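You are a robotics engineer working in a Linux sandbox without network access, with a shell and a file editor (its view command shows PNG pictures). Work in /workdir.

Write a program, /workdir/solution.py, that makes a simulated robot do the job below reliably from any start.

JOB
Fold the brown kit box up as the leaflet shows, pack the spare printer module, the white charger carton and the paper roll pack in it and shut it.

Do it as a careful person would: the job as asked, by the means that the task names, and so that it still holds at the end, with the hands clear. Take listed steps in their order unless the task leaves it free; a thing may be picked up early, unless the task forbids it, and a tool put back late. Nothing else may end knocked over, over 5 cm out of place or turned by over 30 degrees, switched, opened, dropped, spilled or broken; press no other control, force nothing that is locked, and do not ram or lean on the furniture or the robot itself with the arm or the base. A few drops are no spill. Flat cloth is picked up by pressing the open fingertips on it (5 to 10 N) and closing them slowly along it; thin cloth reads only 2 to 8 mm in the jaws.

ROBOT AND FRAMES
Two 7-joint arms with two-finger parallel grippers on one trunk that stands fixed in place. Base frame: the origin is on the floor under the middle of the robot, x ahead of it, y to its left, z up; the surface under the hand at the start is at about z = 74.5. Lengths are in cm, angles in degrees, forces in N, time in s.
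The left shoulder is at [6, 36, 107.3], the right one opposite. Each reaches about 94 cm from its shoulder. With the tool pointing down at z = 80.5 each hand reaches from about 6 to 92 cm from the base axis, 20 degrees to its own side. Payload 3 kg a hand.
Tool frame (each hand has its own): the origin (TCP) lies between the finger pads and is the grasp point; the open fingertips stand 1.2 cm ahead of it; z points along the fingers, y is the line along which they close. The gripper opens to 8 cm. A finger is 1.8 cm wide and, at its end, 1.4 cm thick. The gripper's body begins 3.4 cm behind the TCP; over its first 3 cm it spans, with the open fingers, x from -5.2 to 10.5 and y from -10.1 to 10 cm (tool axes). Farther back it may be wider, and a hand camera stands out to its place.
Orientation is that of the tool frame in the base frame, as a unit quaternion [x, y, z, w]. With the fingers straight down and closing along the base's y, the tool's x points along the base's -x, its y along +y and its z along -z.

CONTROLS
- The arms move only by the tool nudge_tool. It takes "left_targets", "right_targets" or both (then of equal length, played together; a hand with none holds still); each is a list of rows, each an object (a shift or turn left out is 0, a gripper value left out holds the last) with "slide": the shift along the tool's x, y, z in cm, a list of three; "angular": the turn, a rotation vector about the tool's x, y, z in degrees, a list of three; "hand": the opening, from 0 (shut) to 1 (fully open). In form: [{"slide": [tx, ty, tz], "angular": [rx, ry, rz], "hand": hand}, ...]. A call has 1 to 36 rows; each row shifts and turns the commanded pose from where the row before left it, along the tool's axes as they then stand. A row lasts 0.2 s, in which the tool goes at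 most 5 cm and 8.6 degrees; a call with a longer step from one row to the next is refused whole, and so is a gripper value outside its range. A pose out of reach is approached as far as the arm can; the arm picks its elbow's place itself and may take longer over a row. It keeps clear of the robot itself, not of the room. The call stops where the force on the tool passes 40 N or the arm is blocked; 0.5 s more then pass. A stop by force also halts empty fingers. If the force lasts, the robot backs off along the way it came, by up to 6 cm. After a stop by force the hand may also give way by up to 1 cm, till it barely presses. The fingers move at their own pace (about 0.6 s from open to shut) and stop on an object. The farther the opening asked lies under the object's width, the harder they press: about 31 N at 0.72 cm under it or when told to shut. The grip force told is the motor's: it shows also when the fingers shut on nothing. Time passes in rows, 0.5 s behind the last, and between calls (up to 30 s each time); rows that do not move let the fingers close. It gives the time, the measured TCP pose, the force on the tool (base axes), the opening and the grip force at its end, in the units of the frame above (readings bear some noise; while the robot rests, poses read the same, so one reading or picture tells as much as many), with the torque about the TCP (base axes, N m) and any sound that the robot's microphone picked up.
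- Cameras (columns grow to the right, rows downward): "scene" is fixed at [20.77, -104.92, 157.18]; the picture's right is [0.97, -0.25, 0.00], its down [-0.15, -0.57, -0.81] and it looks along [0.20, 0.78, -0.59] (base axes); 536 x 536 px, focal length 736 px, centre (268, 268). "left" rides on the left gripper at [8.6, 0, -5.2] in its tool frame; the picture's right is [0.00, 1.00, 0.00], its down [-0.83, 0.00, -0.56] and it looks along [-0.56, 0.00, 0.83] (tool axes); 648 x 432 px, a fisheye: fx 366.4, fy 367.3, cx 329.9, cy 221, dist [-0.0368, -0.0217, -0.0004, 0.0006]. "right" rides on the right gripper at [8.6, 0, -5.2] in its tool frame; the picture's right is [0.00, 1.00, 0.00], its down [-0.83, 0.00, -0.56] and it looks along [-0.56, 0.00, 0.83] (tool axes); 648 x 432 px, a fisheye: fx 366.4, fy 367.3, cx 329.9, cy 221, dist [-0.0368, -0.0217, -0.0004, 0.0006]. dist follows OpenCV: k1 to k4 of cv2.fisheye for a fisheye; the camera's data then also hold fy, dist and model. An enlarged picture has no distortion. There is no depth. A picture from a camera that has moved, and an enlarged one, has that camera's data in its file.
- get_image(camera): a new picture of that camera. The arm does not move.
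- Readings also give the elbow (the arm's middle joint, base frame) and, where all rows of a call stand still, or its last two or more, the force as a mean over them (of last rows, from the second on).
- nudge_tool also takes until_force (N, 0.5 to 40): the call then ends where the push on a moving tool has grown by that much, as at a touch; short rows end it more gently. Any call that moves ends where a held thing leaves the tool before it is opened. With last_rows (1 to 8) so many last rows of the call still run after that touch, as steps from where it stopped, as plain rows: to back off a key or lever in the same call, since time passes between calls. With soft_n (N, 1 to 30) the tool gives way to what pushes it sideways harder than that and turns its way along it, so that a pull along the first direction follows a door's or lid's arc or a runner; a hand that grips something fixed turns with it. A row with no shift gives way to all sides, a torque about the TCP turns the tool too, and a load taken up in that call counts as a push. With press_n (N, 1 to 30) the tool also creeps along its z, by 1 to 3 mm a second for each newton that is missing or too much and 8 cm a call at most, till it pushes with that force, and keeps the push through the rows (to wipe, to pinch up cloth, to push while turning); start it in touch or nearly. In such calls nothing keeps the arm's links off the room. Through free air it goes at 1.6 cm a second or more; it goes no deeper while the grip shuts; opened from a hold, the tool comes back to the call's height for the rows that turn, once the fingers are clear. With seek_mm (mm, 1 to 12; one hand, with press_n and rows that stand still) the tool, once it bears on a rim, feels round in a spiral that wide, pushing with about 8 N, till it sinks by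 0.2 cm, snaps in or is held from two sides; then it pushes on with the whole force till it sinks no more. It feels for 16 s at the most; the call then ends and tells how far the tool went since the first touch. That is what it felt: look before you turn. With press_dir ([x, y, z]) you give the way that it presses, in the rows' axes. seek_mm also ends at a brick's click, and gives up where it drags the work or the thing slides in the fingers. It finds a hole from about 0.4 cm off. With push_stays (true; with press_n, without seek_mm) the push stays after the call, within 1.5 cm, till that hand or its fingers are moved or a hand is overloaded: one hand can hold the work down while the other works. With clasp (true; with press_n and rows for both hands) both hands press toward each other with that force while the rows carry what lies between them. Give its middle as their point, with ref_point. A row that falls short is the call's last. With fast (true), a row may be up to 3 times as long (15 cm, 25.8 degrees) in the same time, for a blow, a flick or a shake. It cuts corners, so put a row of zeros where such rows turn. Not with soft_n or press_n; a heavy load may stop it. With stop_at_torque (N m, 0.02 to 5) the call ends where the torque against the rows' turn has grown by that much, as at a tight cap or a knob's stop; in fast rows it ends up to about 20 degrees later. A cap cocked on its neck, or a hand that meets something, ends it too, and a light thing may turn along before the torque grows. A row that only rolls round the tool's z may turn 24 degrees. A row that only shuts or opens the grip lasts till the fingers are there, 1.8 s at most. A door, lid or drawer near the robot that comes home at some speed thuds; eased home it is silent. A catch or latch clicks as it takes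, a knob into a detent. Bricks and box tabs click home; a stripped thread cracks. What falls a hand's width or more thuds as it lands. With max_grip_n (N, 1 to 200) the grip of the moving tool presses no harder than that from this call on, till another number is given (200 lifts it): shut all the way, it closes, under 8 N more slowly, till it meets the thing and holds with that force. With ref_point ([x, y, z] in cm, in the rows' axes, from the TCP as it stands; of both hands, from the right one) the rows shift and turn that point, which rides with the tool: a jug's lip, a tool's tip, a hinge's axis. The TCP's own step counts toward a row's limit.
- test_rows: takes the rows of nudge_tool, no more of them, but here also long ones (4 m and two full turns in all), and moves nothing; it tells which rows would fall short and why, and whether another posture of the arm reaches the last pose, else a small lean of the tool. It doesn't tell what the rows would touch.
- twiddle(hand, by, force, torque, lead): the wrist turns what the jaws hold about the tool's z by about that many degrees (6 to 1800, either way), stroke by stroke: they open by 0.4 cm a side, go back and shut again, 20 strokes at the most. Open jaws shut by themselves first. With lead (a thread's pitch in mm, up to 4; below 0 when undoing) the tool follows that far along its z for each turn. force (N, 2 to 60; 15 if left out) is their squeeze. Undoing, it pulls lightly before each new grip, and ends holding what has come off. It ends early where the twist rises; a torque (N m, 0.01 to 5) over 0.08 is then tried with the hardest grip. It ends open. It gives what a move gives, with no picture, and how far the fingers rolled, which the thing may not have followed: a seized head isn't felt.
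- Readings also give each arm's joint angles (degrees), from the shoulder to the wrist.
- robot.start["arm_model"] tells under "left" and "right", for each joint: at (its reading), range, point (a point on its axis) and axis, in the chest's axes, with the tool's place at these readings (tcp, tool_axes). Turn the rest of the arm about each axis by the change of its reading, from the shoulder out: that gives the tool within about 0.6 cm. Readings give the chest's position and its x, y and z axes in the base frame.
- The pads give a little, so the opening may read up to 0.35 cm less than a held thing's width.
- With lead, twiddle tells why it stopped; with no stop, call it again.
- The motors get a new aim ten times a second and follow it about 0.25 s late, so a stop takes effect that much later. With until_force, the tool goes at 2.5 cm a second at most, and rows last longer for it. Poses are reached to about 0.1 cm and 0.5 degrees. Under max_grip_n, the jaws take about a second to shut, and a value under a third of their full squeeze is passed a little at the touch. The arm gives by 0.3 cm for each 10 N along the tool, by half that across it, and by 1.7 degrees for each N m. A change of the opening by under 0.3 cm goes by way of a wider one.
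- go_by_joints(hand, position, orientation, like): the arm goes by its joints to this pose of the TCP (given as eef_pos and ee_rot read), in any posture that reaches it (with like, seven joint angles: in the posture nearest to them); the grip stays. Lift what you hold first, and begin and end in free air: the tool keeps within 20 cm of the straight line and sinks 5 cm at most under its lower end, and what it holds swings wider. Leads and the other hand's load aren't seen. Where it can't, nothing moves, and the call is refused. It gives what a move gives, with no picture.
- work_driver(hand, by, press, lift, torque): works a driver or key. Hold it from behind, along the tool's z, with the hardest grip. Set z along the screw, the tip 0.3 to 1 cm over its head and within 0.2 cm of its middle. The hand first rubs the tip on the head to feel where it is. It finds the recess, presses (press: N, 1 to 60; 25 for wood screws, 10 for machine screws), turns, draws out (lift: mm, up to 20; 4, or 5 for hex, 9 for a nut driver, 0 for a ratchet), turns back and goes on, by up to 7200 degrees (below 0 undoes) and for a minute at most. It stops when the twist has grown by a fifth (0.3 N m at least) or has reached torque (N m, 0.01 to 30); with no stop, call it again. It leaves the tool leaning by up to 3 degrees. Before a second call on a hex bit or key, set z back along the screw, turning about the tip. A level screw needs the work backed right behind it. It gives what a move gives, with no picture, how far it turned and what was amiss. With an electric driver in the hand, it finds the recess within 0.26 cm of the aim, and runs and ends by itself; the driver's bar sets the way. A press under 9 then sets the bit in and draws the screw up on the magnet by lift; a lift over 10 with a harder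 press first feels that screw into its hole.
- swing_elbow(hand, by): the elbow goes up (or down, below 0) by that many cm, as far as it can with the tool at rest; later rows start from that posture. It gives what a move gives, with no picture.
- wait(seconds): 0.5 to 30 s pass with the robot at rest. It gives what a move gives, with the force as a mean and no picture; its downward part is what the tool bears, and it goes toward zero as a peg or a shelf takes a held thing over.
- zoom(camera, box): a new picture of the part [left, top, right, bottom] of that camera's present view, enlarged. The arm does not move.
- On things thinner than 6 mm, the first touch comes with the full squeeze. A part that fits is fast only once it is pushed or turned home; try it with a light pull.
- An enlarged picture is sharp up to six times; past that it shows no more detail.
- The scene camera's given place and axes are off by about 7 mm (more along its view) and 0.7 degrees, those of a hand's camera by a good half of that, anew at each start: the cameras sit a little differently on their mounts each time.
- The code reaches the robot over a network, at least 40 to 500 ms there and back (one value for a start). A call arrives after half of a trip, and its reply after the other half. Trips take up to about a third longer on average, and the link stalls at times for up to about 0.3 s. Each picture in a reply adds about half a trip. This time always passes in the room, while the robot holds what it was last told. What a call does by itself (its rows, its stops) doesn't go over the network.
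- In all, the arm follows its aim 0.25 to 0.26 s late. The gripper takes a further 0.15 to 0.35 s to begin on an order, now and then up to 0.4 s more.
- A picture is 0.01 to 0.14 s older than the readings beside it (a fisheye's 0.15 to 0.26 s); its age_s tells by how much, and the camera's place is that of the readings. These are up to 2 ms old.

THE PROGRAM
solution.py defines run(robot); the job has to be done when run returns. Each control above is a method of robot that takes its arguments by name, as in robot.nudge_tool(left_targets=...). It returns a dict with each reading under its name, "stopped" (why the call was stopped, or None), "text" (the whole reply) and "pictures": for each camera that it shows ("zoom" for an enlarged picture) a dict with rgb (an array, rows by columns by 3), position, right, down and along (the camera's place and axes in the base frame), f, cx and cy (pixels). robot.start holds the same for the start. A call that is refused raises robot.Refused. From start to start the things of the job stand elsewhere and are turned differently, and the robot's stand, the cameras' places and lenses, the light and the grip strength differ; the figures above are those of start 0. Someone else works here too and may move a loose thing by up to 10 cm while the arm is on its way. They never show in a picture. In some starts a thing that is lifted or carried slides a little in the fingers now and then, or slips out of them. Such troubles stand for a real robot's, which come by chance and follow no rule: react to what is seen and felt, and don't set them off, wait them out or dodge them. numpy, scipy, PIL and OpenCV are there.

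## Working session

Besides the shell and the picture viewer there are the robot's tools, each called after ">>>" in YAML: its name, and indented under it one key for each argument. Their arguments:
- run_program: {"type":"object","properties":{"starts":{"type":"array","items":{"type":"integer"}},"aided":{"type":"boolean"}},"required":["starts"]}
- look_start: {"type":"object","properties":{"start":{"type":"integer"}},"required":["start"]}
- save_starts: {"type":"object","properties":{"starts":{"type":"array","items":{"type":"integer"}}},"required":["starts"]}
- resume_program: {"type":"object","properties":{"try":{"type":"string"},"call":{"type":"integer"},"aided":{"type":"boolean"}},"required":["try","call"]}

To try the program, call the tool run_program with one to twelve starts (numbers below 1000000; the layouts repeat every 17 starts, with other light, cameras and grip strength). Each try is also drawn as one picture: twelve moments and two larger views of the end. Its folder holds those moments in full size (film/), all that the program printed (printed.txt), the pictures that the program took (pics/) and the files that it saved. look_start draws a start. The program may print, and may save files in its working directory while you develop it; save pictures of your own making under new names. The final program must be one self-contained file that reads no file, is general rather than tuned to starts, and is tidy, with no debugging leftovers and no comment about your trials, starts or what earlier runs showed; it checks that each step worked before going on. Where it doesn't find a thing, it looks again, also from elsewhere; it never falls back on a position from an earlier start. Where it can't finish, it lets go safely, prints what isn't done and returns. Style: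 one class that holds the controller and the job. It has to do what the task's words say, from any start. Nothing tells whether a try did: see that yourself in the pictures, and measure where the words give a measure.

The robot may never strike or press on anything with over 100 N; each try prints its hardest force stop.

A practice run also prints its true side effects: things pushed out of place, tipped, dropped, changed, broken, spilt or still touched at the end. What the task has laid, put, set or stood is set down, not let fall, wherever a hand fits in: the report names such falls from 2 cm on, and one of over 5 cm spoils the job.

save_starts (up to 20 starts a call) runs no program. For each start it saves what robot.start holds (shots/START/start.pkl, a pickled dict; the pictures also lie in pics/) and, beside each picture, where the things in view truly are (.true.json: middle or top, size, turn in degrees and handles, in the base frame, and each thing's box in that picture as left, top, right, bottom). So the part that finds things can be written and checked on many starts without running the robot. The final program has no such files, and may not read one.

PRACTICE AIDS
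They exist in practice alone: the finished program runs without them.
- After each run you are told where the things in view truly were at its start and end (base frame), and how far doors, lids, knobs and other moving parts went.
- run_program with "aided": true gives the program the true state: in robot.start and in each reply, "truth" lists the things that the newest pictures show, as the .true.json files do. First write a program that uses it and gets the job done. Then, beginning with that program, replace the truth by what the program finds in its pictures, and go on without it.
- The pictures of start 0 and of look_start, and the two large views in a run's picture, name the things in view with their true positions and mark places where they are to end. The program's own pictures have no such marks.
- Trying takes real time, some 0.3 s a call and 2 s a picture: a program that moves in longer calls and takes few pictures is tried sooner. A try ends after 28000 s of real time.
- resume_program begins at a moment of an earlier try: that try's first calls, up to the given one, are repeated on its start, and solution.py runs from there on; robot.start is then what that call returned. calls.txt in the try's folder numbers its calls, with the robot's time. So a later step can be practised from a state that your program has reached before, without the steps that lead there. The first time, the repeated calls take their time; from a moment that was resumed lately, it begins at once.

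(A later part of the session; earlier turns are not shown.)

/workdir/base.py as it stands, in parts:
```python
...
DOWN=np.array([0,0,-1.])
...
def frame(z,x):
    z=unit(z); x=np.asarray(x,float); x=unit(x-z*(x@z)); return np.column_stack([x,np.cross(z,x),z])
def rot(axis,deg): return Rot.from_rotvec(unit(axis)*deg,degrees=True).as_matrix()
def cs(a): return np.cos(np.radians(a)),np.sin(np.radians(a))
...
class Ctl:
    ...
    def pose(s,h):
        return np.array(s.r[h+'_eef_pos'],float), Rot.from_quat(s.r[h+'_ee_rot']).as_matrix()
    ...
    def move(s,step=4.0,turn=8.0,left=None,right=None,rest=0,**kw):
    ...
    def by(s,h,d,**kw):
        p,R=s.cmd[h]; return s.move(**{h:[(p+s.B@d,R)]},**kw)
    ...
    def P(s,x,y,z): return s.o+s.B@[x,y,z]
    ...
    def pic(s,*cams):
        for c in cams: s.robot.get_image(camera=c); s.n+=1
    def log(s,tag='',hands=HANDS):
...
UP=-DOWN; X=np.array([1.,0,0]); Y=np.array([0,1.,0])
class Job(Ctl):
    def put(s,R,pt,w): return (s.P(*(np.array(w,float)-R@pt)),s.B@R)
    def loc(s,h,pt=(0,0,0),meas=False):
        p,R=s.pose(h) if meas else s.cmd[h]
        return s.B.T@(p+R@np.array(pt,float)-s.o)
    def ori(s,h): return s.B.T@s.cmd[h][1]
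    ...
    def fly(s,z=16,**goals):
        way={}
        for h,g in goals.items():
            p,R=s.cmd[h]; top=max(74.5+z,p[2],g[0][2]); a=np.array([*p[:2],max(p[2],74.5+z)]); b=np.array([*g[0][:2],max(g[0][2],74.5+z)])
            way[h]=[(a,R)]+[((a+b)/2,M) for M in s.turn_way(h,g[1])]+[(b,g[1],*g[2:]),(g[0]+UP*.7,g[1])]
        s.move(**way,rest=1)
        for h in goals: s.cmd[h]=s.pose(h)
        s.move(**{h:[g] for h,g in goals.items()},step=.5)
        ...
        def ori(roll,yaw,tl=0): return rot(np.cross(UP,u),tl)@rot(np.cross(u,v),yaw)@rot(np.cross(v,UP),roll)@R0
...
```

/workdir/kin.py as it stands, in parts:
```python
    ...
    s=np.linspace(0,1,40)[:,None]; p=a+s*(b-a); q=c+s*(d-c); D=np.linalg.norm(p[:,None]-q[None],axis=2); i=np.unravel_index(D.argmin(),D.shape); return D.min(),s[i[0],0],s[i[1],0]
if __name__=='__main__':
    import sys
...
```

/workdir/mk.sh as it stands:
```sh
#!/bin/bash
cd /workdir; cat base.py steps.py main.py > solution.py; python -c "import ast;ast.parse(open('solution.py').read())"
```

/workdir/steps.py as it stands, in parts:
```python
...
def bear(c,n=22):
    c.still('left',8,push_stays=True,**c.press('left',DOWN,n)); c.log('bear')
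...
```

```bash
cd /workdir; cat steps.py
```

```text
def side(c,w,h,sx,lean):
    u=X*sx; dy=5.5 if w=='left' else -5.5; H=[9.66*sx,dy,.14]; RH=rot(np.cross(UP,-u),lean)@frame(DOWN,-u)
    c.fly(**{w:c.put(frame(DOWN,u),[0,0,0],[17*sx,dy*2,12]),h:c.put(RH,[0,0,0],[-6*sx,-dy,12])})
    c.pin(h,-5*sx,-dy*.8,RH,n=22); c.log('pin')
    c.peel(w,H,u,5.05,tilt=20,N=6,lead=.1)
    c.arc(w,H,u,(4.3,4.2),np.linspace(40,161,16),(20,28),hold=8); c.log('arc')
    c.arc(w,H,u,(4.2,4.6),np.linspace(135,75,5),(28,15)); c.log('back')
    c.by(w,[2*sx,dy,8]); c.unpin(h,10); c.log('free')
def sides(c):
    side(c,'left','right',-1,15)
    c.find()
    R=frame(DOWN,Y)
    c.move(right=[(np.array([48,-40,95.]),c.cmd['right'][1])])
    c.fly(left=(*c.put(R,[0,0,0],[-9.8,0,3.5]),.4))
    c.move(left=[(*c.cmd['left'],0)],rest=3); c.log('pinch')
    p,R=c.cmd['left']
    c.move(left=[(p+[0,-6,0],rot(UP,-2)@R)],step=1.5,turn=3,rest=1); c.log('moved')
    c.move(left=[(*c.cmd['left'],.4)],rest=3); c.by('left',[0,0,10]); c.find(); c.log('free')
    side(c,'right','left',1,0)
def ear(c,h,sx,sy,top=156):
    H=np.array([9.66*sx,7.55*sy,1.3])
    def at(a,off=0,r=4.0):
        d=np.array([-sx*cs(a)[1],sy*cs(a)[0],0]); b=max(a,45); n=np.array([sx*cs(b)[0],sy*cs(b)[1],0]); m=np.array([sx*cs(a)[0],sy*cs(a)[1],0])
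        R=rot(np.cross(UP,n),np.interp(a,[30,90,130],[10,6,0]))@frame(DOWN,n)
        return c.put(R,[0,0,1.2],H+r*d+m*(1.04+off))
    c.fly(z=10,**{h:(*at(0,4.2),0)})
    c.move(**{h:[at(a) for a in np.linspace(0,top,12)]},step=1.2,rest=15); c.log('ear',[h])
    c.move(**{h:[at(a) for a in (130,110,90,75,60)]},step=1.5); c.log('back',[h])
    R=frame(DOWN,X*sx); E=[-.9,0,1.2]
    c.by(h,[0,0,5.5])
    c.move(**{h:[c.put(R,E,[12.5*sx,5*sy,7]),c.put(R,E,[12.5*sx,5*sy,3.8]),c.put(R,E,[11*sx,5*sy,3.8])]})
    c.by(h,[-2*sx,0,0],step=.3,until_force=2.5); c.log('nudge',[h])
    c.by(h,[1.5*sx,0,0],step=.5); c.log('nudged',[h])
def front_ears(c):
    c.move(left=[c.put(frame(DOWN,-X),[0,0,0],[-8,18,14])])
    c.pin('right',0,-17,frame(DOWN,-Y),1,14); c.log('pin')
    ear(c,'left',-1,1); ear(c,'left',1,1)
    c.by('left',[0,0,8]); c.log('ears')
    c.unpin('right',8)
def chain(t,f,d):
    e=lambda a:np.array([0,*cs(a)])
    return np.array([0,7.88,.14])+5.12*e(t)+.7*e(t+f/2)+d*e(t+f)+.14*e(t+f-90)
def front_up(c):
    h='left'; E=[-.9,0,1.2]
    c.pin('right',4,-10.,rot(-X,.5)@frame(DOWN,-X),1,20); c.log('pin')
    c.peel(h,[0,7.88,.14],Y,10.77,tilt=0,N=5,top=30,lead=.1)
    R=lambda tl:rot(-X,tl)@frame(DOWN,Y)
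    for seg in ([(25,20,4.7,3),(35,25,4.3,10),(50,32,4,15)],[(65,40,3.7,15),(80,48,3.5,15)],[(88,58,3.5,15),(88,75,3.5,15)],[(88,92,3.5,15)]):
        c.move(left=[c.put(R(tl),E,chain(t,f,d)) for t,f,d,tl in seg],step=1.2,rest=1); c.log(str(seg[-1]),[h])
    c.move(left=[c.put(R(15),E,chain(t,f,d)) for t,f,d in ((80,65,3.5),(60,50,3.5),(38,30,3.5))],step=1.5); c.log('rest',[h])
    c.by(h,[0,2,5]); c.log()

def fork(c,u,cam,P,finger,tilt,gap,pitch=0):
    R0=frame(DOWN,cam); sg=np.sign(R0[:,1]@u)*(1 if finger==2 else -1)
    R=rot(-X,pitch)@rot(np.cross(UP,u),tilt)@R0
    return (*c.put(R,[0,sg*gap/2,1.2],P),gap/8)
def roll_over(c):
    h='left'; x=-3.3
    f=lambda y,z,t,g=4.3:fork(c,Y,-X,[x,y,z],1,t,g)
    c.fly(z=13,left=f(15.5,7.2,20)); c.log('fork',[h])
    for seg in ([f(11,8,20),f(8,8.4,20)],[f(6.5,7.7,20),f(5.2,6.6,20),f(4.3,5.4,20)],[f(4.1,4.2,12)],[f(4,2.8,5)],[f(3.9,1.1,0)]):
        c.move(left=seg,step=1,rest=1); c.log('roll',[h])
    for g in (3.2,2.2,1.4):
        c.move(left=[f(8.2-g,1.1,0,g)],step=.3,rest=3); c.log(f'g{g}',[h])
    c.move(left=[f(7.55,1.1,0,0)],rest=4); c.log('shut',[h]); print(c.r['left_opening'])
    c.move(left=[(*c.cmd[h],.4)],rest=4); c.log('open',[h])
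def hold_front(c,n=22):
    h='left'; R=frame(DOWN,-X)
    c.fly(z=9,left=(*c.put(R,[0,0,1.2],[-5,7.55,2.0]),.45))
    c.move(left=[(*c.cmd[h],0)],rest=3); c.log('pinch',[h])
def bear(c,n=22):
    c.still('left',8,push_stays=True,**c.press('left',DOWN,n)); c.log('bear')
def back_ear(c,sx,top=156):
    h='left' if sx<0 else 'right'; sy=-1; H=np.array([9.66*sx,7.55*sy,2.6])
    def at(a,off=0,r=3.6):
        d=np.array([-sx*cs(a)[1],sy*cs(a)[0],0]); b=np.clip(a,80,120) if sx<0 else 85; n=np.array([sx*cs(b)[0],sy*cs(b)[1],0]); m=np.array([sx*cs(a)[0],sy*cs(a)[1],0])
        return c.put(frame(DOWN,n*sx),[0,0,1.2],H+r*d+m*(.14+.9*cs(a-b)[0]+2.1*abs(cs(a-b)[1])+off))
    c.fly(z=9,**{h:(*at(0,3.3),0)})
    c.move(**{h:[at(a) for a in np.linspace(0,top,12)]},step=1.2,rest=15); c.log('ear',[h])
    c.move(**{h:[at(a) for a in (130,110,90,75,60)]},step=1.5); c.log('back',[h])
def back_wall(c):
    h='right'; H=[3.5,-7.88,.14]
    c.peel(h,H,-Y,24.27,tilt=35,N=4,top=16,lead=.1,cam=-1)
    c.arc(h,H,-Y,(23.2,22),np.linspace(18,30,3),40,cam=-1); c.log('arc',[h])
    c.arc(h,H,-Y,(21.6,20.8),np.linspace(35,50,3),(40,38),cam=-1); c.log('arc',[h])
    c.arc(h,H,-Y,20.8,np.linspace(55,70,3),(36,30),cam=-1); c.log('arc',[h])
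    c.arc(h,H,-Y,20.8,np.linspace(78,104,5),(28,20),hold=4,cam=-1); c.log('arc')
    c.arc(h,H,-Y,(20.8,21.5),np.linspace(95,45,7),(20,35),cam=-1); c.log('back',[h])
    c.by(h,[0,-4,0]); c.by(h,[0,0,12]); c.log('free',[h])
```

```bash
cd /workdir; ls runs | tail -5; ls runs/040_start0 runs/040_start0/pics runs/040_start0/film; tail -30 runs/040_start0/printed.txt; tail -30 runs/041_start0/printed.txt; ls pics start0/pics
```

```text
037_start0
038_start0
039_start0
040_start0
041_start0
runs/040_start0:
calls.txt
film
film.png
pics
printed.txt
solution.py
texts.txt

runs/040_start0/film:
00_243s.png
01_256s.png
02_256s.png
03_270s.png
04_285s.png
05_285s.png
06_303s.png
07_303s.png
08_326s.png
09_335s.png
10_335s.png
11_335s.png

runs/040_start0/pics:
187_scene.json
187_scene.png
#3 280 pinch l[-5.18  7.63  3.24] F[ 0.5 -1.5  0. ] box[0.  0.  0.2] 172 t0 bw=-1 fw=90 iw=99 lbe=-24 lfe=90 ls=90 rbe=88 rs=91 wt=82 
#6 285 bear l[-5.17  7.58  3.22] F[-5.4  5.1 19.8] r[  5.16 -27.07   7.09] F[-0.2 -0.  -0.1] box[0.  0.  0.2] 172 t0 fw=90 iw=99 lbe=-24 lfe=90 ls=90 rbe=88 rs=91 wt=82 
#9 297 ear r[ 6.12 -5.3   3.93] F[-0.8  0.2  0.8] box[0.  0.  0.1] 172 t0 fw=90 iw=99 lbe=153 lfe=90 ls=90 rbe=88 rs=90 wt=82 
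#10 299 back r[  7.38 -10.82   3.77] F[-0.5  0.3  0. ] box[0.  0.  0.1] 172 t0 fw=90 iw=99 lbe=86 lfe=90 ls=90 rbe=88 rs=90 wt=82 
#15 309 edge 0.16 0.15 r[ -0.29 -33.17   1.4 ] F[ 1.2 -0.2 -0.8] box[ 0.1 -0.1  0.2] 172 t0 fw=90 iw=99 lbe=86 lfe=90 ls=90 rbe=88 rs=90 wt=82 stop
#16 310 press r[ -0.3  -33.15   1.41] F[ 0.6 -2.1  0.1] box[ 0.1 -0.1  0.2] 172 t0 fw=90 iw=99 lbe=86 lfe=90 ls=90 rbe=88 rs=90 wt=82 
#17 312 walk r[  0.01 -33.09   1.62] F[ 1.  -4.5 -0.3] box[ 0.1 -0.1  0.2] 172 t0 fw=90 iw=99 lbe=86 lfe=90 ls=90 l=1 rbe=88 rs=90 wt=82 
   B [  2.19 -32.08   0.13]
#18 315 lift r[ -0.17 -32.49   6.87] F[-0.  -1.3 -0.1] box[ 0.1 -0.1  0.2] 172 t1 bw=8 fw=90 iw=99 lbe=86 lfe=90 ls=90 l=8 lf=1 rbe=88 rs=90 wt=82 
#19 318 arc r[ -0.17 -26.62  15.58] F[-0.  -1.9  1.2] box[ 0.1 -0.1  0.1] 172 t0 bw=9 fw=90 iw=99 lbe=86 lfe=90 ls=90 l=40 lf=3 rbe=88 rs=90 wt=82 
#21 327 arc l[-4.98  7.49  3.11] F[-2.1  1.7 21.2] r[-0.25 -6.32 22.63] F[-0.1  0.1  0. ] box[ 0.1 -0.1  0.2] 172 t0 bw=-1 fw=90 iw=98 lbe=86 lfe=90 ls=90 l=16 lf=1 rbe=88 rs=90 wt=82 
#22 332 back r[ -0.23 -25.85  15.93] F[-0.5 -0.7 -0.8] box[ 0.1 -0.1  0.2] 172 t0 bw=-1 fw=90 iw=98 lbe=86 lfe=90 ls=90 l=16 lf=1 rbe=88 rs=90 wt=82 
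#24 335 free r[ -0.26 -30.07  25.9 ] F[-0.4  0.6  0.3] ERR0.6,0 box[ 0.2 -0.1  0.2] 172 t0 bw=-1 fw=90 iw=98 lbe=86 lfe=90 ls=90 l=16 lf=1 rbe=88 rs=90 wt=82 
#5 312 edge 0.14 -0.01 r[  3.48 -33.09   1.24] F[ 0.6 -1.4  0.3] box[ 0.1 -0.1  0.2] 172 t0 fw=90 iw=99 lbe=86 ls=90 rbe=88 rs=90 stop
#6 313 press r[  3.5  -33.05   1.27] F[ 0.3 -2.6 -0. ] box[ 0.1 -0.1  0.2] 172 t0 fw=90 iw=99 lbe=86 ls=90 rbe=88 rs=90 
#7 315 walk r[  3.29 -33.11   1.57] F[ 1.4 -4.2  0. ] box[ 0.1 -0.1  0.2] 172 t0 fw=90 iw=99 lbe=86 ls=90 rbe=88 rs=90 
   B [  1.11 -32.1    0.08]
#8 318 lift r[  3.38 -32.86   6.02] F[-0.8  0.3  0.4] box[ 0.1 -0.1  0.2] 172 t0 fw=90 iw=99 lbe=86 ls=90 lf=1 rbe=88 rs=90 
#9 320 arc r[  3.44 -28.84  11.43] F[ 0.1 -0.5  0.2] box[ 0.1 -0.1  0.2] 172 t0 fw=90 iw=99 lbe=86 ls=90 lf=1 rbe=88 rs=90 
#10 322 arc r[  3.53 -23.12  16.37] F[ 0.3 -0.5 -0.4] box[ 0.1 -0.1  0.2] 172 t0 fw=90 iw=98 lbe=86 ls=90 lf=1 rbe=88 rs=90 
#11 324 arc r[  3.48 -16.7   20.52] F[ 0.4 -0.8 -1.2] box[ 0.1 -0.1  0.2] 172 t0 fw=90 iw=98 lbe=86 ls=90 lf=1 rbe=88 rs=90 
#12 331 arc l[-4.96  7.47  3.11] F[-4.   2.2 21.4] r[ 3.44 -4.41 21.42] F[ 0.2 -0.   0.1] box[ 0.1 -0.1  0.2] 172 t0 fw=90 iw=98 lbe=86 ls=90 lf=1 rbe=88 rs=90 
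#13 336 back r[  3.31 -24.84  15.75] F[ 0.2  0.6 -0.1] box[ 0.2 -0.1  0.2] 172 t0 fw=90 iw=98 lbe=86 ls=90 lf=1 rbe=88 rs=90 
#15 338 free r[  3.27 -28.7   27.95] F[-0.1 -0.7  0. ] box[ 0.2 -0.1  0.2] 172 t0 fw=90 iw=98 lbe=86 ls=90 lf=1 rbe=88 rs=90 
pics:
leaf.png
o1.png
o2.png
scenes0.png
scenes1.png
v.png

start0/pics:
000_left.json
000_left.png
000_right.json
000_right.png
000_scene.json
000_scene.png
```

View /workdir/runs/041_start0/film.png

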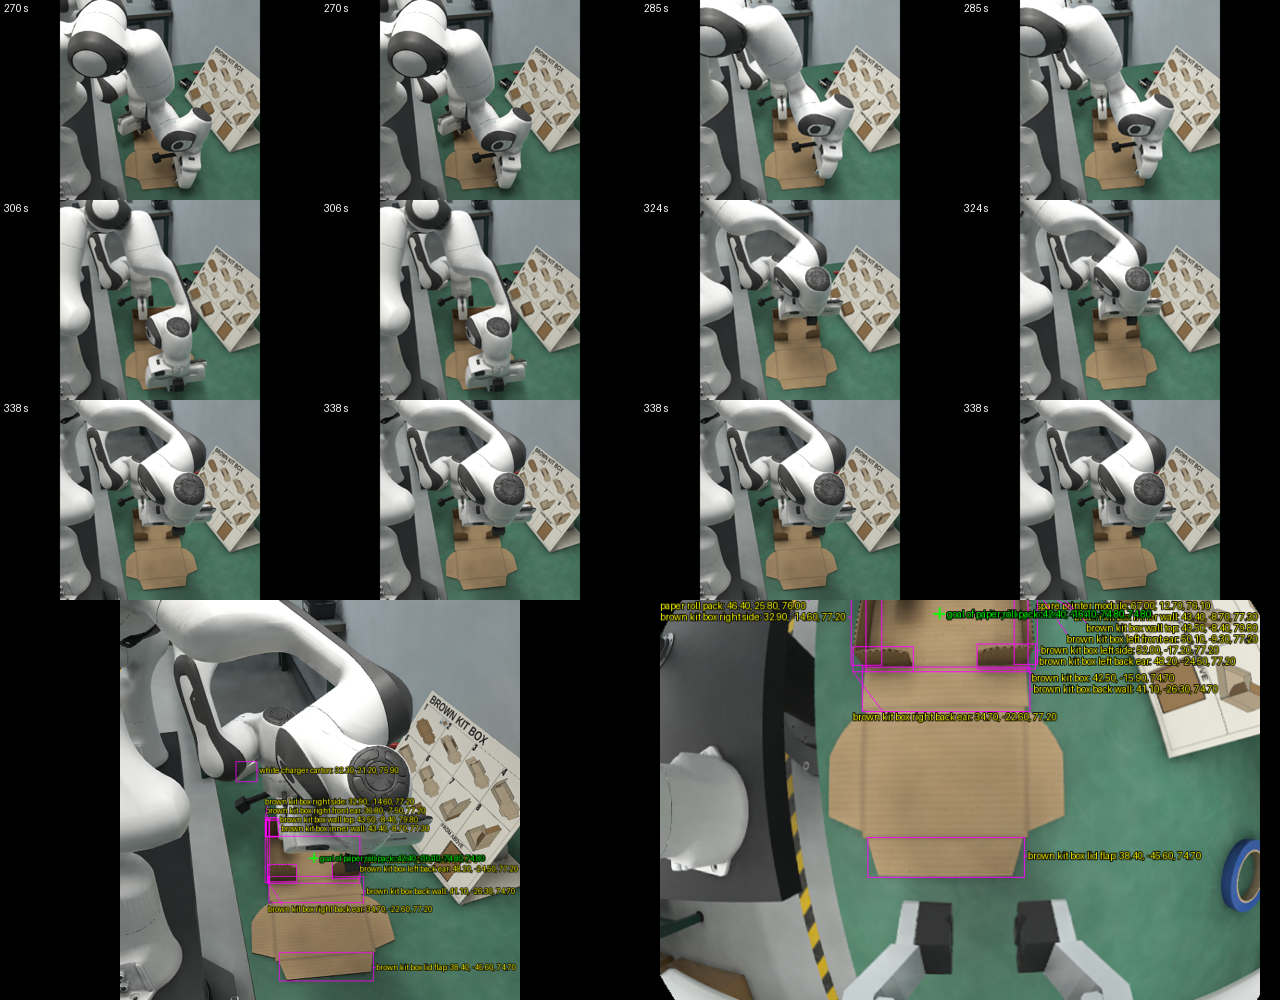

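View /workdir/pics/leaf.png

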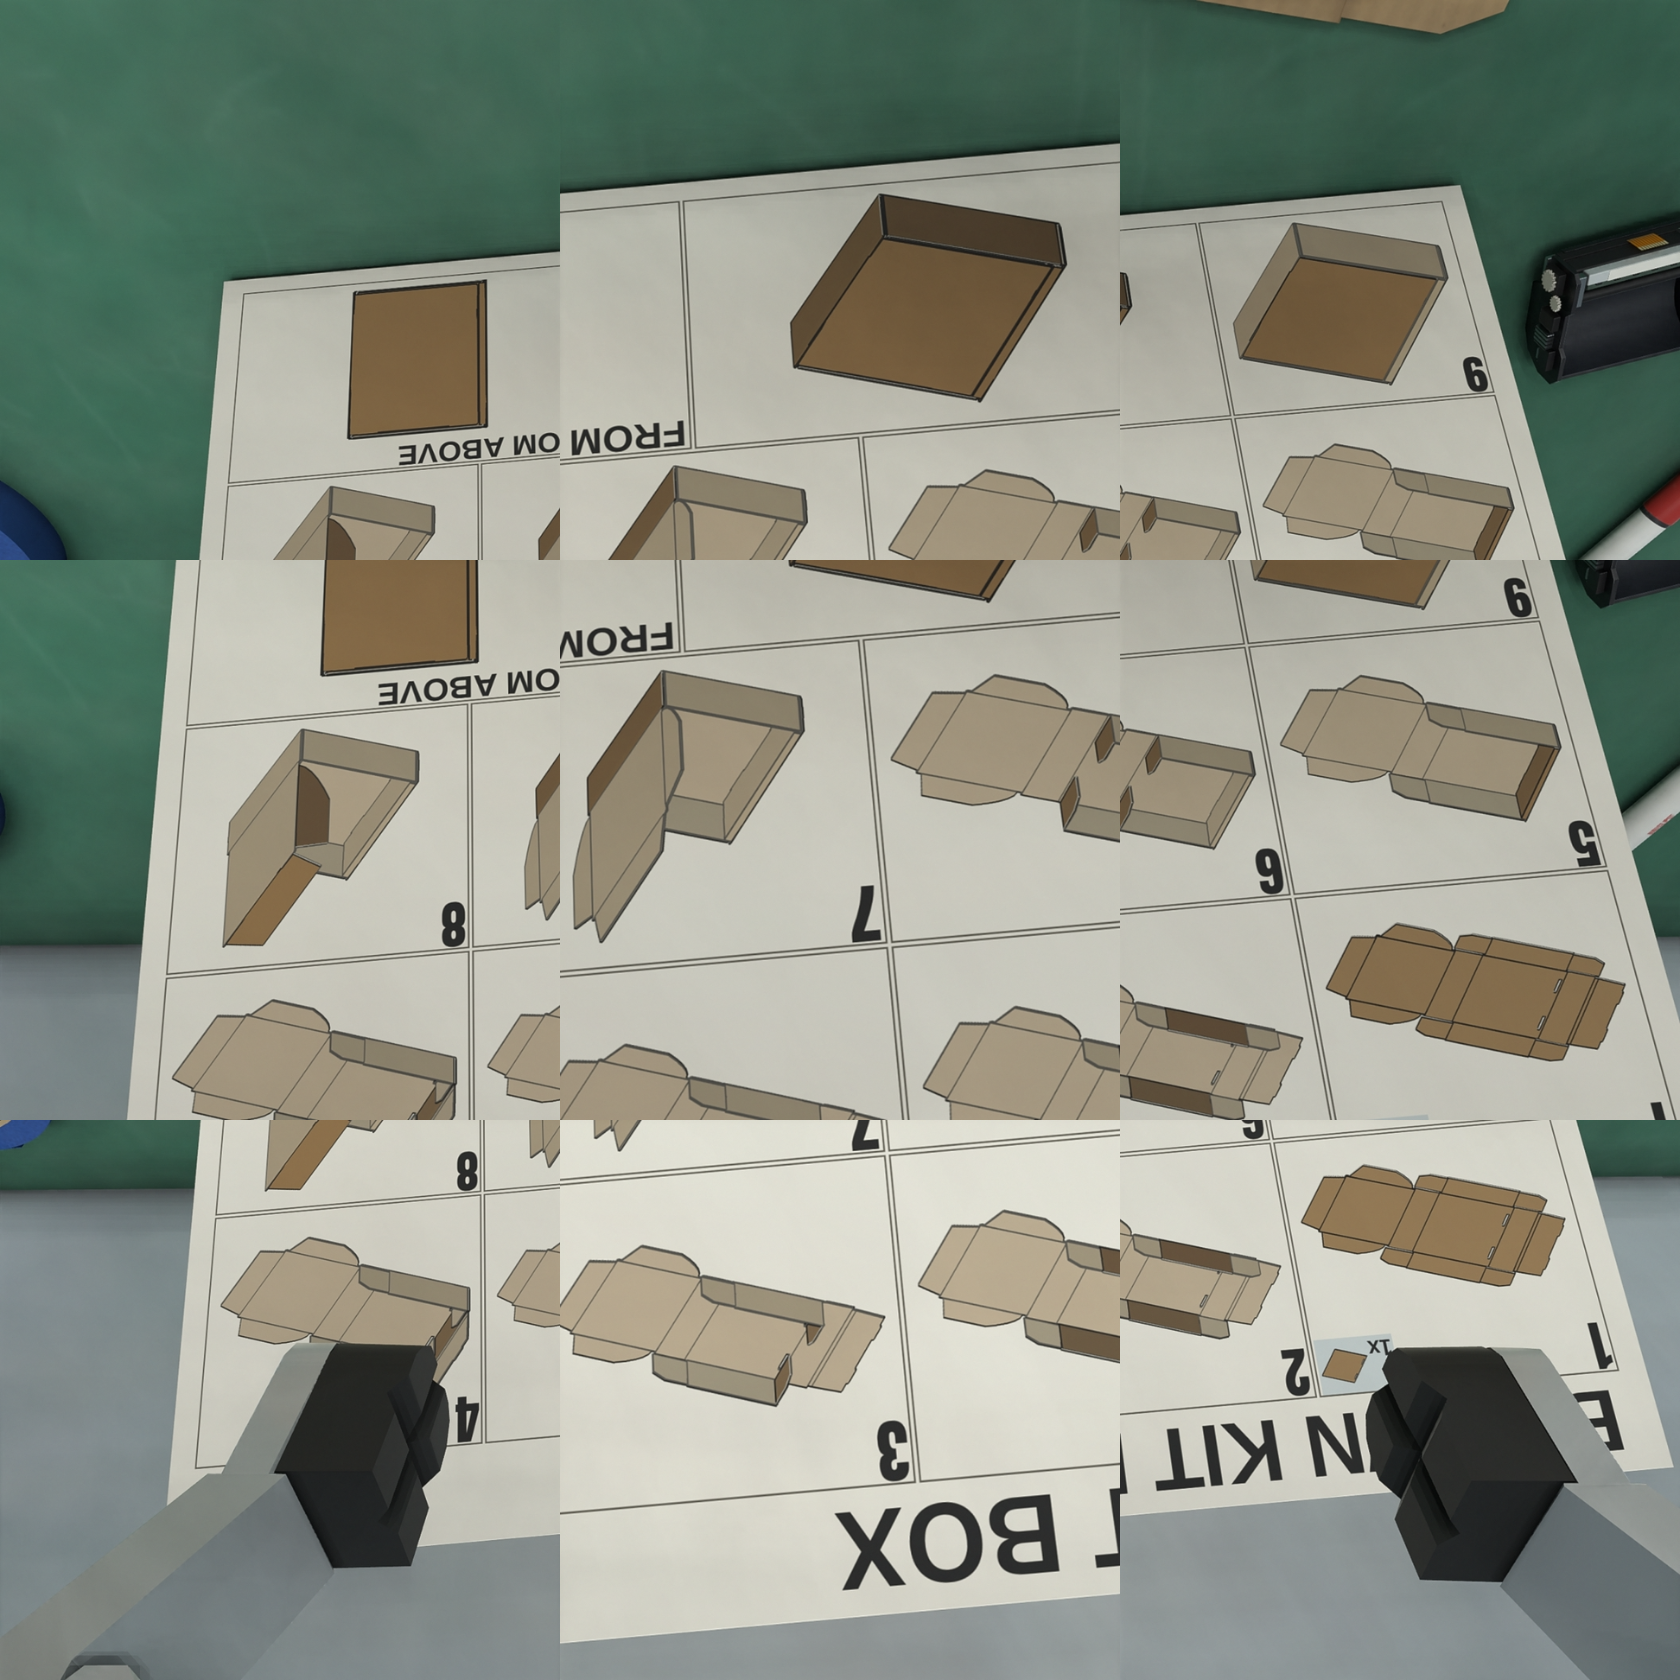

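```bash
cd /workdir; cat shots/0/pics/000_scene.true.json 2>/dev/null | head -c 5000; ls shots/0 shots/0/pics; tail -c 3500 runs/041_start0/texts.txt
```

```text
{"time_s": 0.0, "things": [{"name": "brown kit box", "centre": [42.0, -9.6, 74.6], "size": [19.3, 15.8, 0.3], "yaw": 175.0, "tilt": 0, "foot_top_z": [74.5, 74.8], "box": [185, 285, 308, 356]}, {"name": "spare printer module", "centre": [67.0, 12.7, 76.1], "size": [7.1, 5.6, 3.2], "yaw": 109.0, "tilt": 0, "foot_top_z": [74.5, 77.7], "box": [318, 208, 356, 239]}, {"name": "brown kit box inside", "top": [42.0, -9.8, 74.8], "size": [16.6, 12.1], "yaw": 175.0}, {"name": "white charger carton", "centre": [32.3, 21.2, 75.9], "size": [7.0, 4.5, 2.8], "yaw": -143.0, "tilt": 0, "foot_top_z": [74.5, 77.3], "box": [142, 209, 183, 243]}, {"name": "paper roll pack", "centre": [46.4, 25.8, 76.0], "size": [5.7, 6.0, 3.0], "yaw": 125.0, "tilt": 0, "foot_top_z": [74.5, 77.5], "box": [207, 191, 246, 219]}, {"name": "leaflet", "centre": [75.0, -16.0, 87.8], "size": [42.0, 19.3, 26.5], "yaw": -83.0, "tilt": 0, "foot_top_z": [74.5, 101.0], "box": [334, 141, 536, 410]}, {"name": "brown kit box left back ear", "centre": [53.3, -21.1, 74.6], "handles": [[52.1, -23.2, 74.6]], "moves": "turns", "axis": [-1.0, 0.09, 0.0], "pivot": [53.6, -18.2, 74.6], "now": 0.0, "shut_open": [90.0, 0.0], "box": [310, 338, 342, 366]}, {"name": "brown kit box left side", "centre": [54.2, -10.7, 74.6], "moves": "turns", "axis": [-0.09, -1.0, 0.0], "pivot": [51.7, -10.5, 74.6], "now": 0.0, "shut_open": [90.0, 0.0], "box": [291, 284, 337, 342]}, {"name": "brown kit box left lid wing", "centre": [51.4, -31.3, 74.6], "handles": [[52.8, -32.6, 74.6]], "moves": "turns", "axis": [-0.09, -1.0, 0.0], "pivot": [49.4, -30.8, 74.6], "now": 0.0, "shut_open": [90.0, 0.0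], "box": [313, 367, 358, 431]}, {"name": "brown kit box back wall", "centre": [41.1, -20.1, 74.6], "moves": "turns", "axis": [-1.0, 0.09, 0.0], "pivot": [41.4, -17.5, 74.6], "now": -0.0, "shut_open": [90.0, 0.0], "box": [193, 343, 315, 378]}, {"name": "brown kit box left front ear", "centre": [55.1, -0.2, 74.6], "handles": [[54.3, 2.1, 74.6]], "moves": "turns", "axis": [1.0, -0.09, 0.0], "pivot": [54.9, -3.2, 74.6], "now": -0.0, "shut_open": [90.0, 0.0], "box": [286, 265, 316, 286]}, {"name": "marker pen", "centre": [81.8, 22.0, 75.4], "size": [13.5, 2.0, 1.8], "yaw": 160.0, "tilt": 0, "foot_top_z": [74.5, 76.3], "box": [358, 190, 374, 199]}, {"name": "brown kit box lid", "centre": [40.3, -30.0, 74.6], "moves": "turns", "axis": [-1.0, 0.09, 0.0], "pivot": [40.9, -22.6, 74.6], "now": 0.0, "shut_open": [90.0, 0.0], "box": [198, 364, 334, 451]}, {"name": "brown kit box front wall", "centre": [43.0, 0.8, 74.6], "moves": "turns", "axis": [1.0, -0.09, 0.0], "pivot": [42.7, -1.8, 74.6], "now": -0.0, "shut_open": [90.0, 0.0], "box": [182, 269, 290, 295]}, {"name": "brown kit box lid flap", "centre": [39.4, -39.4, 74.6], "handles": [[39.3, -40.8, 74.6]], "moves": "turns", "axis": [-1.0, 0.09, 0.0], "pivot": [39.6, -37.3, 74.6], "now": 0.0, "shut_open": [90.0, 0.0], "box": [211, 435, 330, 474]}, {"name": "brown kit box wall top", "centre": [43.2, 3.7, 74.6], "moves": "turns", "axis": [1.0, -0.09, 0.0], "pivot": [43.2, 3.3, 74.6], "now": -0.0, "shut_open": [90.0, 0.0], "box": [184, 267, 283, 278]}]}shots/0:
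pics
start.pkl

shots/0/pics:
000_left.json
000_left.png
000_left.true.json
000_right.json
000_right.png
000_right.true.json
000_scene.json
000_scene.png
000_scene.true.json
.5]
right_elbow: [7.46, -17.72, 134.11]
right joints allow a turn about the tool's z of: [80.0, -260.0]
chest position: [-0.04, 0.03, 107.29]
chest axes: [[1.0, 0.0, 0.0004], [0.0, 1.0, -0.0001], [-0.0004, 0.0001, 1.0]]
--- 12
time: 330.7
left_eef_pos: [38.43, -7.71, 77.61]
left_ee_rot: [0.07, 0.998, -0.005, 0.002]
left_force: [-3.5, 2.8, 20.9]
left_mean force: [-3.61, 2.72, 21.38]
left_still pressing with: 22
left_moment: [0.05, -0.03, 0.0]
left_opening: 0.9
left_gripper_force: 30.8
left_joint angles: [66.8, 31.0, -11.8, 126.7, 15.8, 23.1, 34.2]
left_elbow: [16.78, 15.41, 129.96]
right_eef_pos: [45.09, -20.65, 95.92]
right_ee_rot: [0.745, 0.644, 0.132, -0.114]
right_force: [0.5, -0.1, 0.0]
right_mean force: [0.15, -0.05, 0.1]
right_moment: [-0.02, 0.04, 0.0]
right_opening: 2.02
right_gripper_force: 0.1
right_joint angles: [-58.9, -49.2, 72.8, 149.9, 74.5, 70.8, 63.9]
right_elbow: [1.08, -12.84, 129.81]
right joints allow a turn about the tool's z of: [50.0, -290.0]
chest position: [-0.03, 0.03, 107.29]
chest axes: [[1.0, 0.0, 0.0004], [0.0, 1.0, -0.0001], [-0.0004, 0.0001, 1.0]]
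--- 13
time: 335.7
left_eef_pos: [38.44, -7.71, 77.6]
left_ee_rot: [0.07, 0.998, -0.005, 0.003]
left_force: [-3.0, 2.2, 23.2]
left_still pressing with: 22
left_moment: [0.05, -0.12, 0.11]
left_opening: 0.9
left_gripper_force: 31.2
left_joint angles: [66.8, 31.0, -11.7, 126.7, 15.8, 23.0, 34.2]
left_elbow: [16.78, 15.41, 129.96]
right_eef_pos: [42.12, -40.86, 90.25]
right_ee_rot: [0.72, 0.627, 0.227, -0.195]
right_force: [0.3, 0.6, -0.1]
right_moment: [0.01, 0.0, 0.01]
right_opening: 2.02
right_gripper_force: 0.1
right_joint angles: [-93.1, -22.4, 73.8, 153.7, 63.7, 66.2, 30.2]
right_elbow: [14.52, -26.67, 137.39]
right joints allow a turn about the tool's z of: [90.0, -240.0]
chest position: [-0.03, 0.03, 107.29]
chest axes: [[1.0, 0.0, 0.0003], [0.0, 1.0, -0.0002], [-0.0003, 0.0002, 1.0]]
--- 14
time: 336.8
left_eef_pos: [38.45, -7.71, 77.6]
left_ee_rot: [0.07, 0.998, -0.005, 0.003]
left_force: [-2.3, 1.7, 22.8]
left_still pressing with: 22
left_moment: [-0.01, -0.24, 0.1]
left_opening: 0.9
left_gripper_force: 31.2
left_joint angles: [66.8, 31.0, -11.7, 126.7, 15.8, 23.0, 34.2]
left_elbow: [16.78, 15.41, 129.96]
right_eef_pos: [41.61, -45.01, 90.41]
right_ee_rot: [0.719, 0.627, 0.227, -0.196]
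right_force: [0.3, 1.1, 0.0]
right_moment: [-0.03, -0.03, -0.02]
right_opening: 2.02
right_gripper_force: 0.1
right_joint angles: [-100.4, -17.6, 74.3, 151.5, 56.8, 64.9, 28.9]
right_elbow: [15.18, -29.74, 137.95]
right joints allow a turn about the tool's z of: [100.0, -240.0]
chest position: [-0.03, 0.05, 107.29]
chest axes: [[1.0, 0.0, 0.0003], [0.0, 1.0, -0.0003], [-0.0003, 0.0003, 1.0]]
--- 15
time: 338.1
left_eef_pos: [38.45, -7.72, 77.6]
left_ee_rot: [0.07, 0.998, -0.005, 0.002]
left_force: [-2.2, 2.9, 22.1]
left_still pressing with: 22
left_moment: [0.07, 0.13, 0.0]
left_opening: 0.9
left_gripper_force: 31.4
left_joint angles: [66.8, 31.0, -11.7, 126.7, 15.8, 23.0, 34.2]
left_elbow: [16.5, 15.45, 129.99]
right_eef_pos: [41.54, -44.68, 102.45]
right_ee_rot: [0.721, 0.626, 0.226, -0.193]
right_force: [-0.2, -0.7, 0.0]
right_moment: [-0.02, 0.01, 0.0]
right_opening: 2.02
right_gripper_force: 0.1
right_joint angles: [-87.4, -36.6, 53.1, 146.6, 54.7, 89.3, 34.8]
right_elbow: [12.05, -20.81, 135.43]
right joints allow a turn about the tool's z of: [90.0, -250.0]
chest position: [-0.03, 0.02, 107.29]
chest axes: [[1.0, 0.0, 0.0003], [0.0, 1.0, 0.0], [-0.0003, 0.0, 1.0]]
```

```bash
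cd /workdir; cat kin.py; cat ortho.py; cat > maps.py <<'E'
import json,glob,numpy as np,cv2
def things(n):
    d={}
    for f in glob.glob(f'shots/{n}/pics/*.true.json'):
        for t in json.load(open(f))['things']: d[t['name']]=t
    return d
if __name__=='__main__':
  tiles=[]
  for n in range(17):
    d=things(n); S=2.6
    im=np.full((int(90*S),int(120*S),3),255,np.uint8)
    px=lambda p:(int((50-p[1])*S),int((95-p[0])*S))
    def poly(c,yaw,pts,col):
        a=np.radians(yaw); R=np.array([[np.cos(a),-np.sin(a)],[np.sin(a),np.cos(a)]])
        cv2.polylines(im,[np.array([px(np.array(c[:2])+R@p) for p in pts])],True,col,1,cv2.LINE_AA)
    for s in (36,-36):
        for r in (28,80): cv2.circle(im,px((6,s)),int(r*S),(200,200,200),1)
    out=[]
    for k,t in d.items():
        if k=='brown kit box':
            h=[(9.3,18.9),(9.7,13.5),(14.6,13.5),(14.6,-13.5),(9.2,-13.5),(13.45,-18),(13.45,-25.6),(8.7,-27.8),(7.5,-32.2)]
            poly(t['centre'],t['yaw']-180,h+[(-x,y) for x,y in h[::-1]],(0,80,160))
        elif 'size' in t and 'centre' in t:
            a,b=np.array(t['size'][:2])/2
            poly(t['centre'],t['yaw'],[(a,b),(a,-b),(-a,-b),(-a,b)],(0,150,0) if k.split()[0] in('spare','white','paper') else (0,0,255))
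            out.append(f"{k.split()[0]}({t['centre'][0]:.0f},{t['centre'][1]:.0f})")
    print(n,*sorted(out))
    cv2.putText(im,str(n),(5,20),0,.7,(0,0,0),2); cv2.rectangle(im,(0,0),im.shape[1::-1],(0,0,0),1); tiles.append(im)
  while len(tiles)%5: tiles.append(tiles[0]*0)
  cv2.imwrite('pics/maps.png',np.vstack([np.hstack(tiles[i:i+5]) for i in range(0,len(tiles),5)]))
E
python3 maps.py
```

```text
import numpy as np, pickle, re
from scipy.spatial.transform import Rotation as Rot
M=pickle.load(open('/workdir/shots/0/start.pkl','rb'))['arm_model']
def fk(h,q):
    m=M[h]; R=np.eye(3); t=np.zeros(3); P=[]; A=[]
    for a,p,ax,x in zip(m['at'],m['point'],m['axis'],q):
        p=np.array(p); ax=np.array(ax); P.append(R@p+t); A.append(R@ax)
        Q=Rot.from_rotvec(ax/np.linalg.norm(ax)*(x-a),degrees=True).as_matrix()
        t=R@(p-Q@p)+t; R=R@Q
    P.append(R@np.array(m['tcp'])+t)
    return np.array(P)+[0,0,107.3],np.array(A),R@np.array(m['tool_axes']).T
def seg(a,b,c,d):
    s=np.linspace(0,1,40)[:,None]; p=a+s*(b-a); q=c+s*(d-c); D=np.linalg.norm(p[:,None]-q[None],axis=2); i=np.unravel_index(D.argmin(),D.shape); return D.min(),s[i[0],0],s[i[1],0]
if __name__=='__main__':
    import sys
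    for f in sys.argv[1:]:
        for b in open(f).read().split('--- ')[1:]:
            if 'meet the other' not in b: continue
            q={h:eval(re.search(h+r'_joint angles: (.*)',b).group(1)) for h in ('left','right')}
            K={h:fk(h,q[h]) for h in q}
            print(b.split('\n')[0],re.search(r'(\w+) hand out',b).group(1),K['left'][0][-1].round(1),K['right'][0][-1].round(1))
            S={h:dict(fore=(P[3],P[4]),wr=(P[4],P[6]),hand=(P[6],P[7])) for h,(P,_,_) in K.items()}
            print('   ',*[f"{a}-{b}:{seg(*x,*y)[0]:.1f}({seg(*x,*y)[1]:.1f},{seg(*x,*y)[2]:.1f})" for a,x in S['left'].items() for b,y in S['right'].items() if seg(*x,*y)[0]<24])
import numpy as np, cv2, json, glob, sys
def project(c,P):
    d=P-np.array(c['position']); x=d@np.array(c['right']); y=d@np.array(c['down']); z=d@np.array(c['along'])
    if c.get('model')=='fisheye':
        r=np.hypot(x,y); t=np.arctan2(r,z); k=c['dist']; td=t*(1+k[0]*t**2+k[1]*t**4+k[2]*t**6+k[3]*t**8)
        s=td/np.maximum(r,1e-9); return c['cx']+c['f']*x*s, c['cy']+c['fy']*y*s
    return c['cx']+c['f']*x/z, c['cy']+c['f']*y/z
def ortho(f,o,yaw,xr,yr,s,z=74.8):
    c=json.load(open(f[:-4]+'.json')); im=cv2.imread(f)
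    X,Y=np.meshgrid(np.arange(xr[0],xr[1],1/s),np.arange(yr[1],yr[0],-1/s))
    a=np.radians(yaw); P=np.stack([o[0]+X*np.cos(a)-Y*np.sin(a),o[1]+X*np.sin(a)+Y*np.cos(a),X*0+z],-1)
    u,v=project(c,P)
    return cv2.remap(im,(u-.5).astype('f4'),(v-.5).astype('f4'),cv2.INTER_CUBIC)
def grid(im,xr,yr,s):
    for x in range(int(np.ceil(xr[0])),int(xr[1])+1):
        u=int(round((x-xr[0])*s)); cv2.line(im,(u,0),(u,8),(255,255,255),1); cv2.putText(im,str(x),(u-8,22),0,.4,(255,255,255),1)
        for y in range(int(np.ceil(yr[0])),int(yr[1])+1):
            v=int(round((yr[1]-y)*s)); cv2.circle(im,(u,v),1,(255,0,0),-1)
    for y in range(int(np.ceil(yr[0])),int(yr[1])+1):
        v=int(round((yr[1]-y)*s)); cv2.putText(im,str(y),(2,v+4),0,.4,(255,255,255),1)
    return im
0 leaflet(75,-16) marker(82,22) paper(46,26) spare(67,13) white(32,21)
1 paper(34,5) spare(50,9) white(38,16)
2 leaflet(73,-27) paper(43,14) spare(54,13) white(32,4)
3 leaflet(89,-11) paper(43,27) spare(68,25) white(51,13)
4 leaflet(76,-18) marker(82,22) paper(38,16) spare(60,16) white(47,20)
5 paper(50,27) spare(61,12) white(48,15)
6 marker(87,12) paper(37,15) spare(68,-6) white(52,13)
7 paper(45,8) spare(61,25) white(55,6)
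8 leaflet(82,-29) paper(46,18) spare(75,3) white(57,8)
9 leaflet(81,-15) paper(48,14) spare(62,19) white(57,3)
10 paper(34,4) spare(41,14) white(68,13)
11 paper(49,22) spare(80,6) white(52,10)
12 leaflet(76,-12) paper(33,6) spare(50,21) white(47,7)
13 leaflet(72,-34) marker(82,12) paper(42,20) spare(66,-1) white(47,7)
14 leaflet(76,-13) paper(56,33) spare(67,23) white(38,28)
15 paper(40,-2) spare(49,13) white(36,12)
16 leaflet(78,-21) marker(82,17) paper(35,12) spare(60,9) white(49,16)
```

View /workdir/pics/maps.png

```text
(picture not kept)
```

```bash
cd /workdir
python3 - <<'E'
s=open('steps.py').read()
s=s[:s.index('def back_wall(c):')]
s+='''def carry(c,x,y,yaw,h='left'):
    """slides the pinched box to this place"""
    c.by(h,[0,0,.55],step=.2,rest=1); c.cmd[h]=c.pose(h)
    pt,R=c.loc(h),c.ori(h); c.o=np.array([x,y,74.5]); c.B=rot(UP,yaw)
    c.move(**{h:[(c.P(*pt),c.B@R)]},step=1.5,turn=3,rest=2); c.log('carried',[h])
def back_wall(c):
    h='right'; H=np.array([3.5,-7.88,.14]); u=-Y
    R=lambda tl:rot(X,tl)@frame(DOWN,Y)
    def at(t,tl,r=24.3,d=2.6): return c.put(R(tl),[.9,0,1.2-d],H+r*(cs(t)[0]*u+cs(t)[1]*UP))
    c.fly(right=(*at(6.5,40,28),.25))
    pt,Q=c.loc('left'),c.ori('left'); piv=np.array([0,8,0])
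    tip=lambda a:(c.P(*(piv+rot(-X,a)@(pt-piv)+UP*.5)),c.B@rot(-X,a)@Q)
    c.move(left=[tip(0),tip(9)],turn=2,rest=2); c.log('tipped')
    c.move(right=[at(6.5,40)],step=1,rest=1); c.log('under')
    c.move(left=[tip(0)],turn=2,rest=2); bear(c)
    c.move(right=[at(t,40) for t in (15,25,35)],step=1.5,rest=1); c.log('arc',[h])
    c.move(right=[at(t,tl) for t,tl in ((45,40),(55,35),(65,30))],step=1.5,rest=1); c.log('arc',[h])
    c.move(right=[at(t,tl) for t,tl in ((75,25),(85,20),(95,15),(102,15))],step=1.5,rest=15); c.log('arc')
    c.move(right=[at(t,tl) for t,tl in ((90,18),(75,25),(60,30),(45,40),(35,40))],step=2,rest=1); c.log('back',[h])
    c.by(h,[0,-5,0]); c.by(h,[0,0,12]); c.log('free',[h])
'''
open('steps.py','w').write(s)
E
cat > main.py <<'E'
def main(c):
    c.by('right',[0,-8,12])
    carry(c,43,-8,-5)
    back_wall(c)
    c.pic('scene')
E
./mk.sh; sed -n 125,134p runs/040_start0/calls.txt | cut -c1-150
```

```text
125 280.0 s nudge_tool
126 281.5 s nudge_tool
127 282.7 s nudge_tool
128 285.0 s nudge_tool
129 288.9 s nudge_tool
130 290.0 s nudge_tool
131 297.0 s nudge_tool
132 298.9 s nudge_tool
133 303.0 s nudge_tool
134 304.1 s nudge_tool
```

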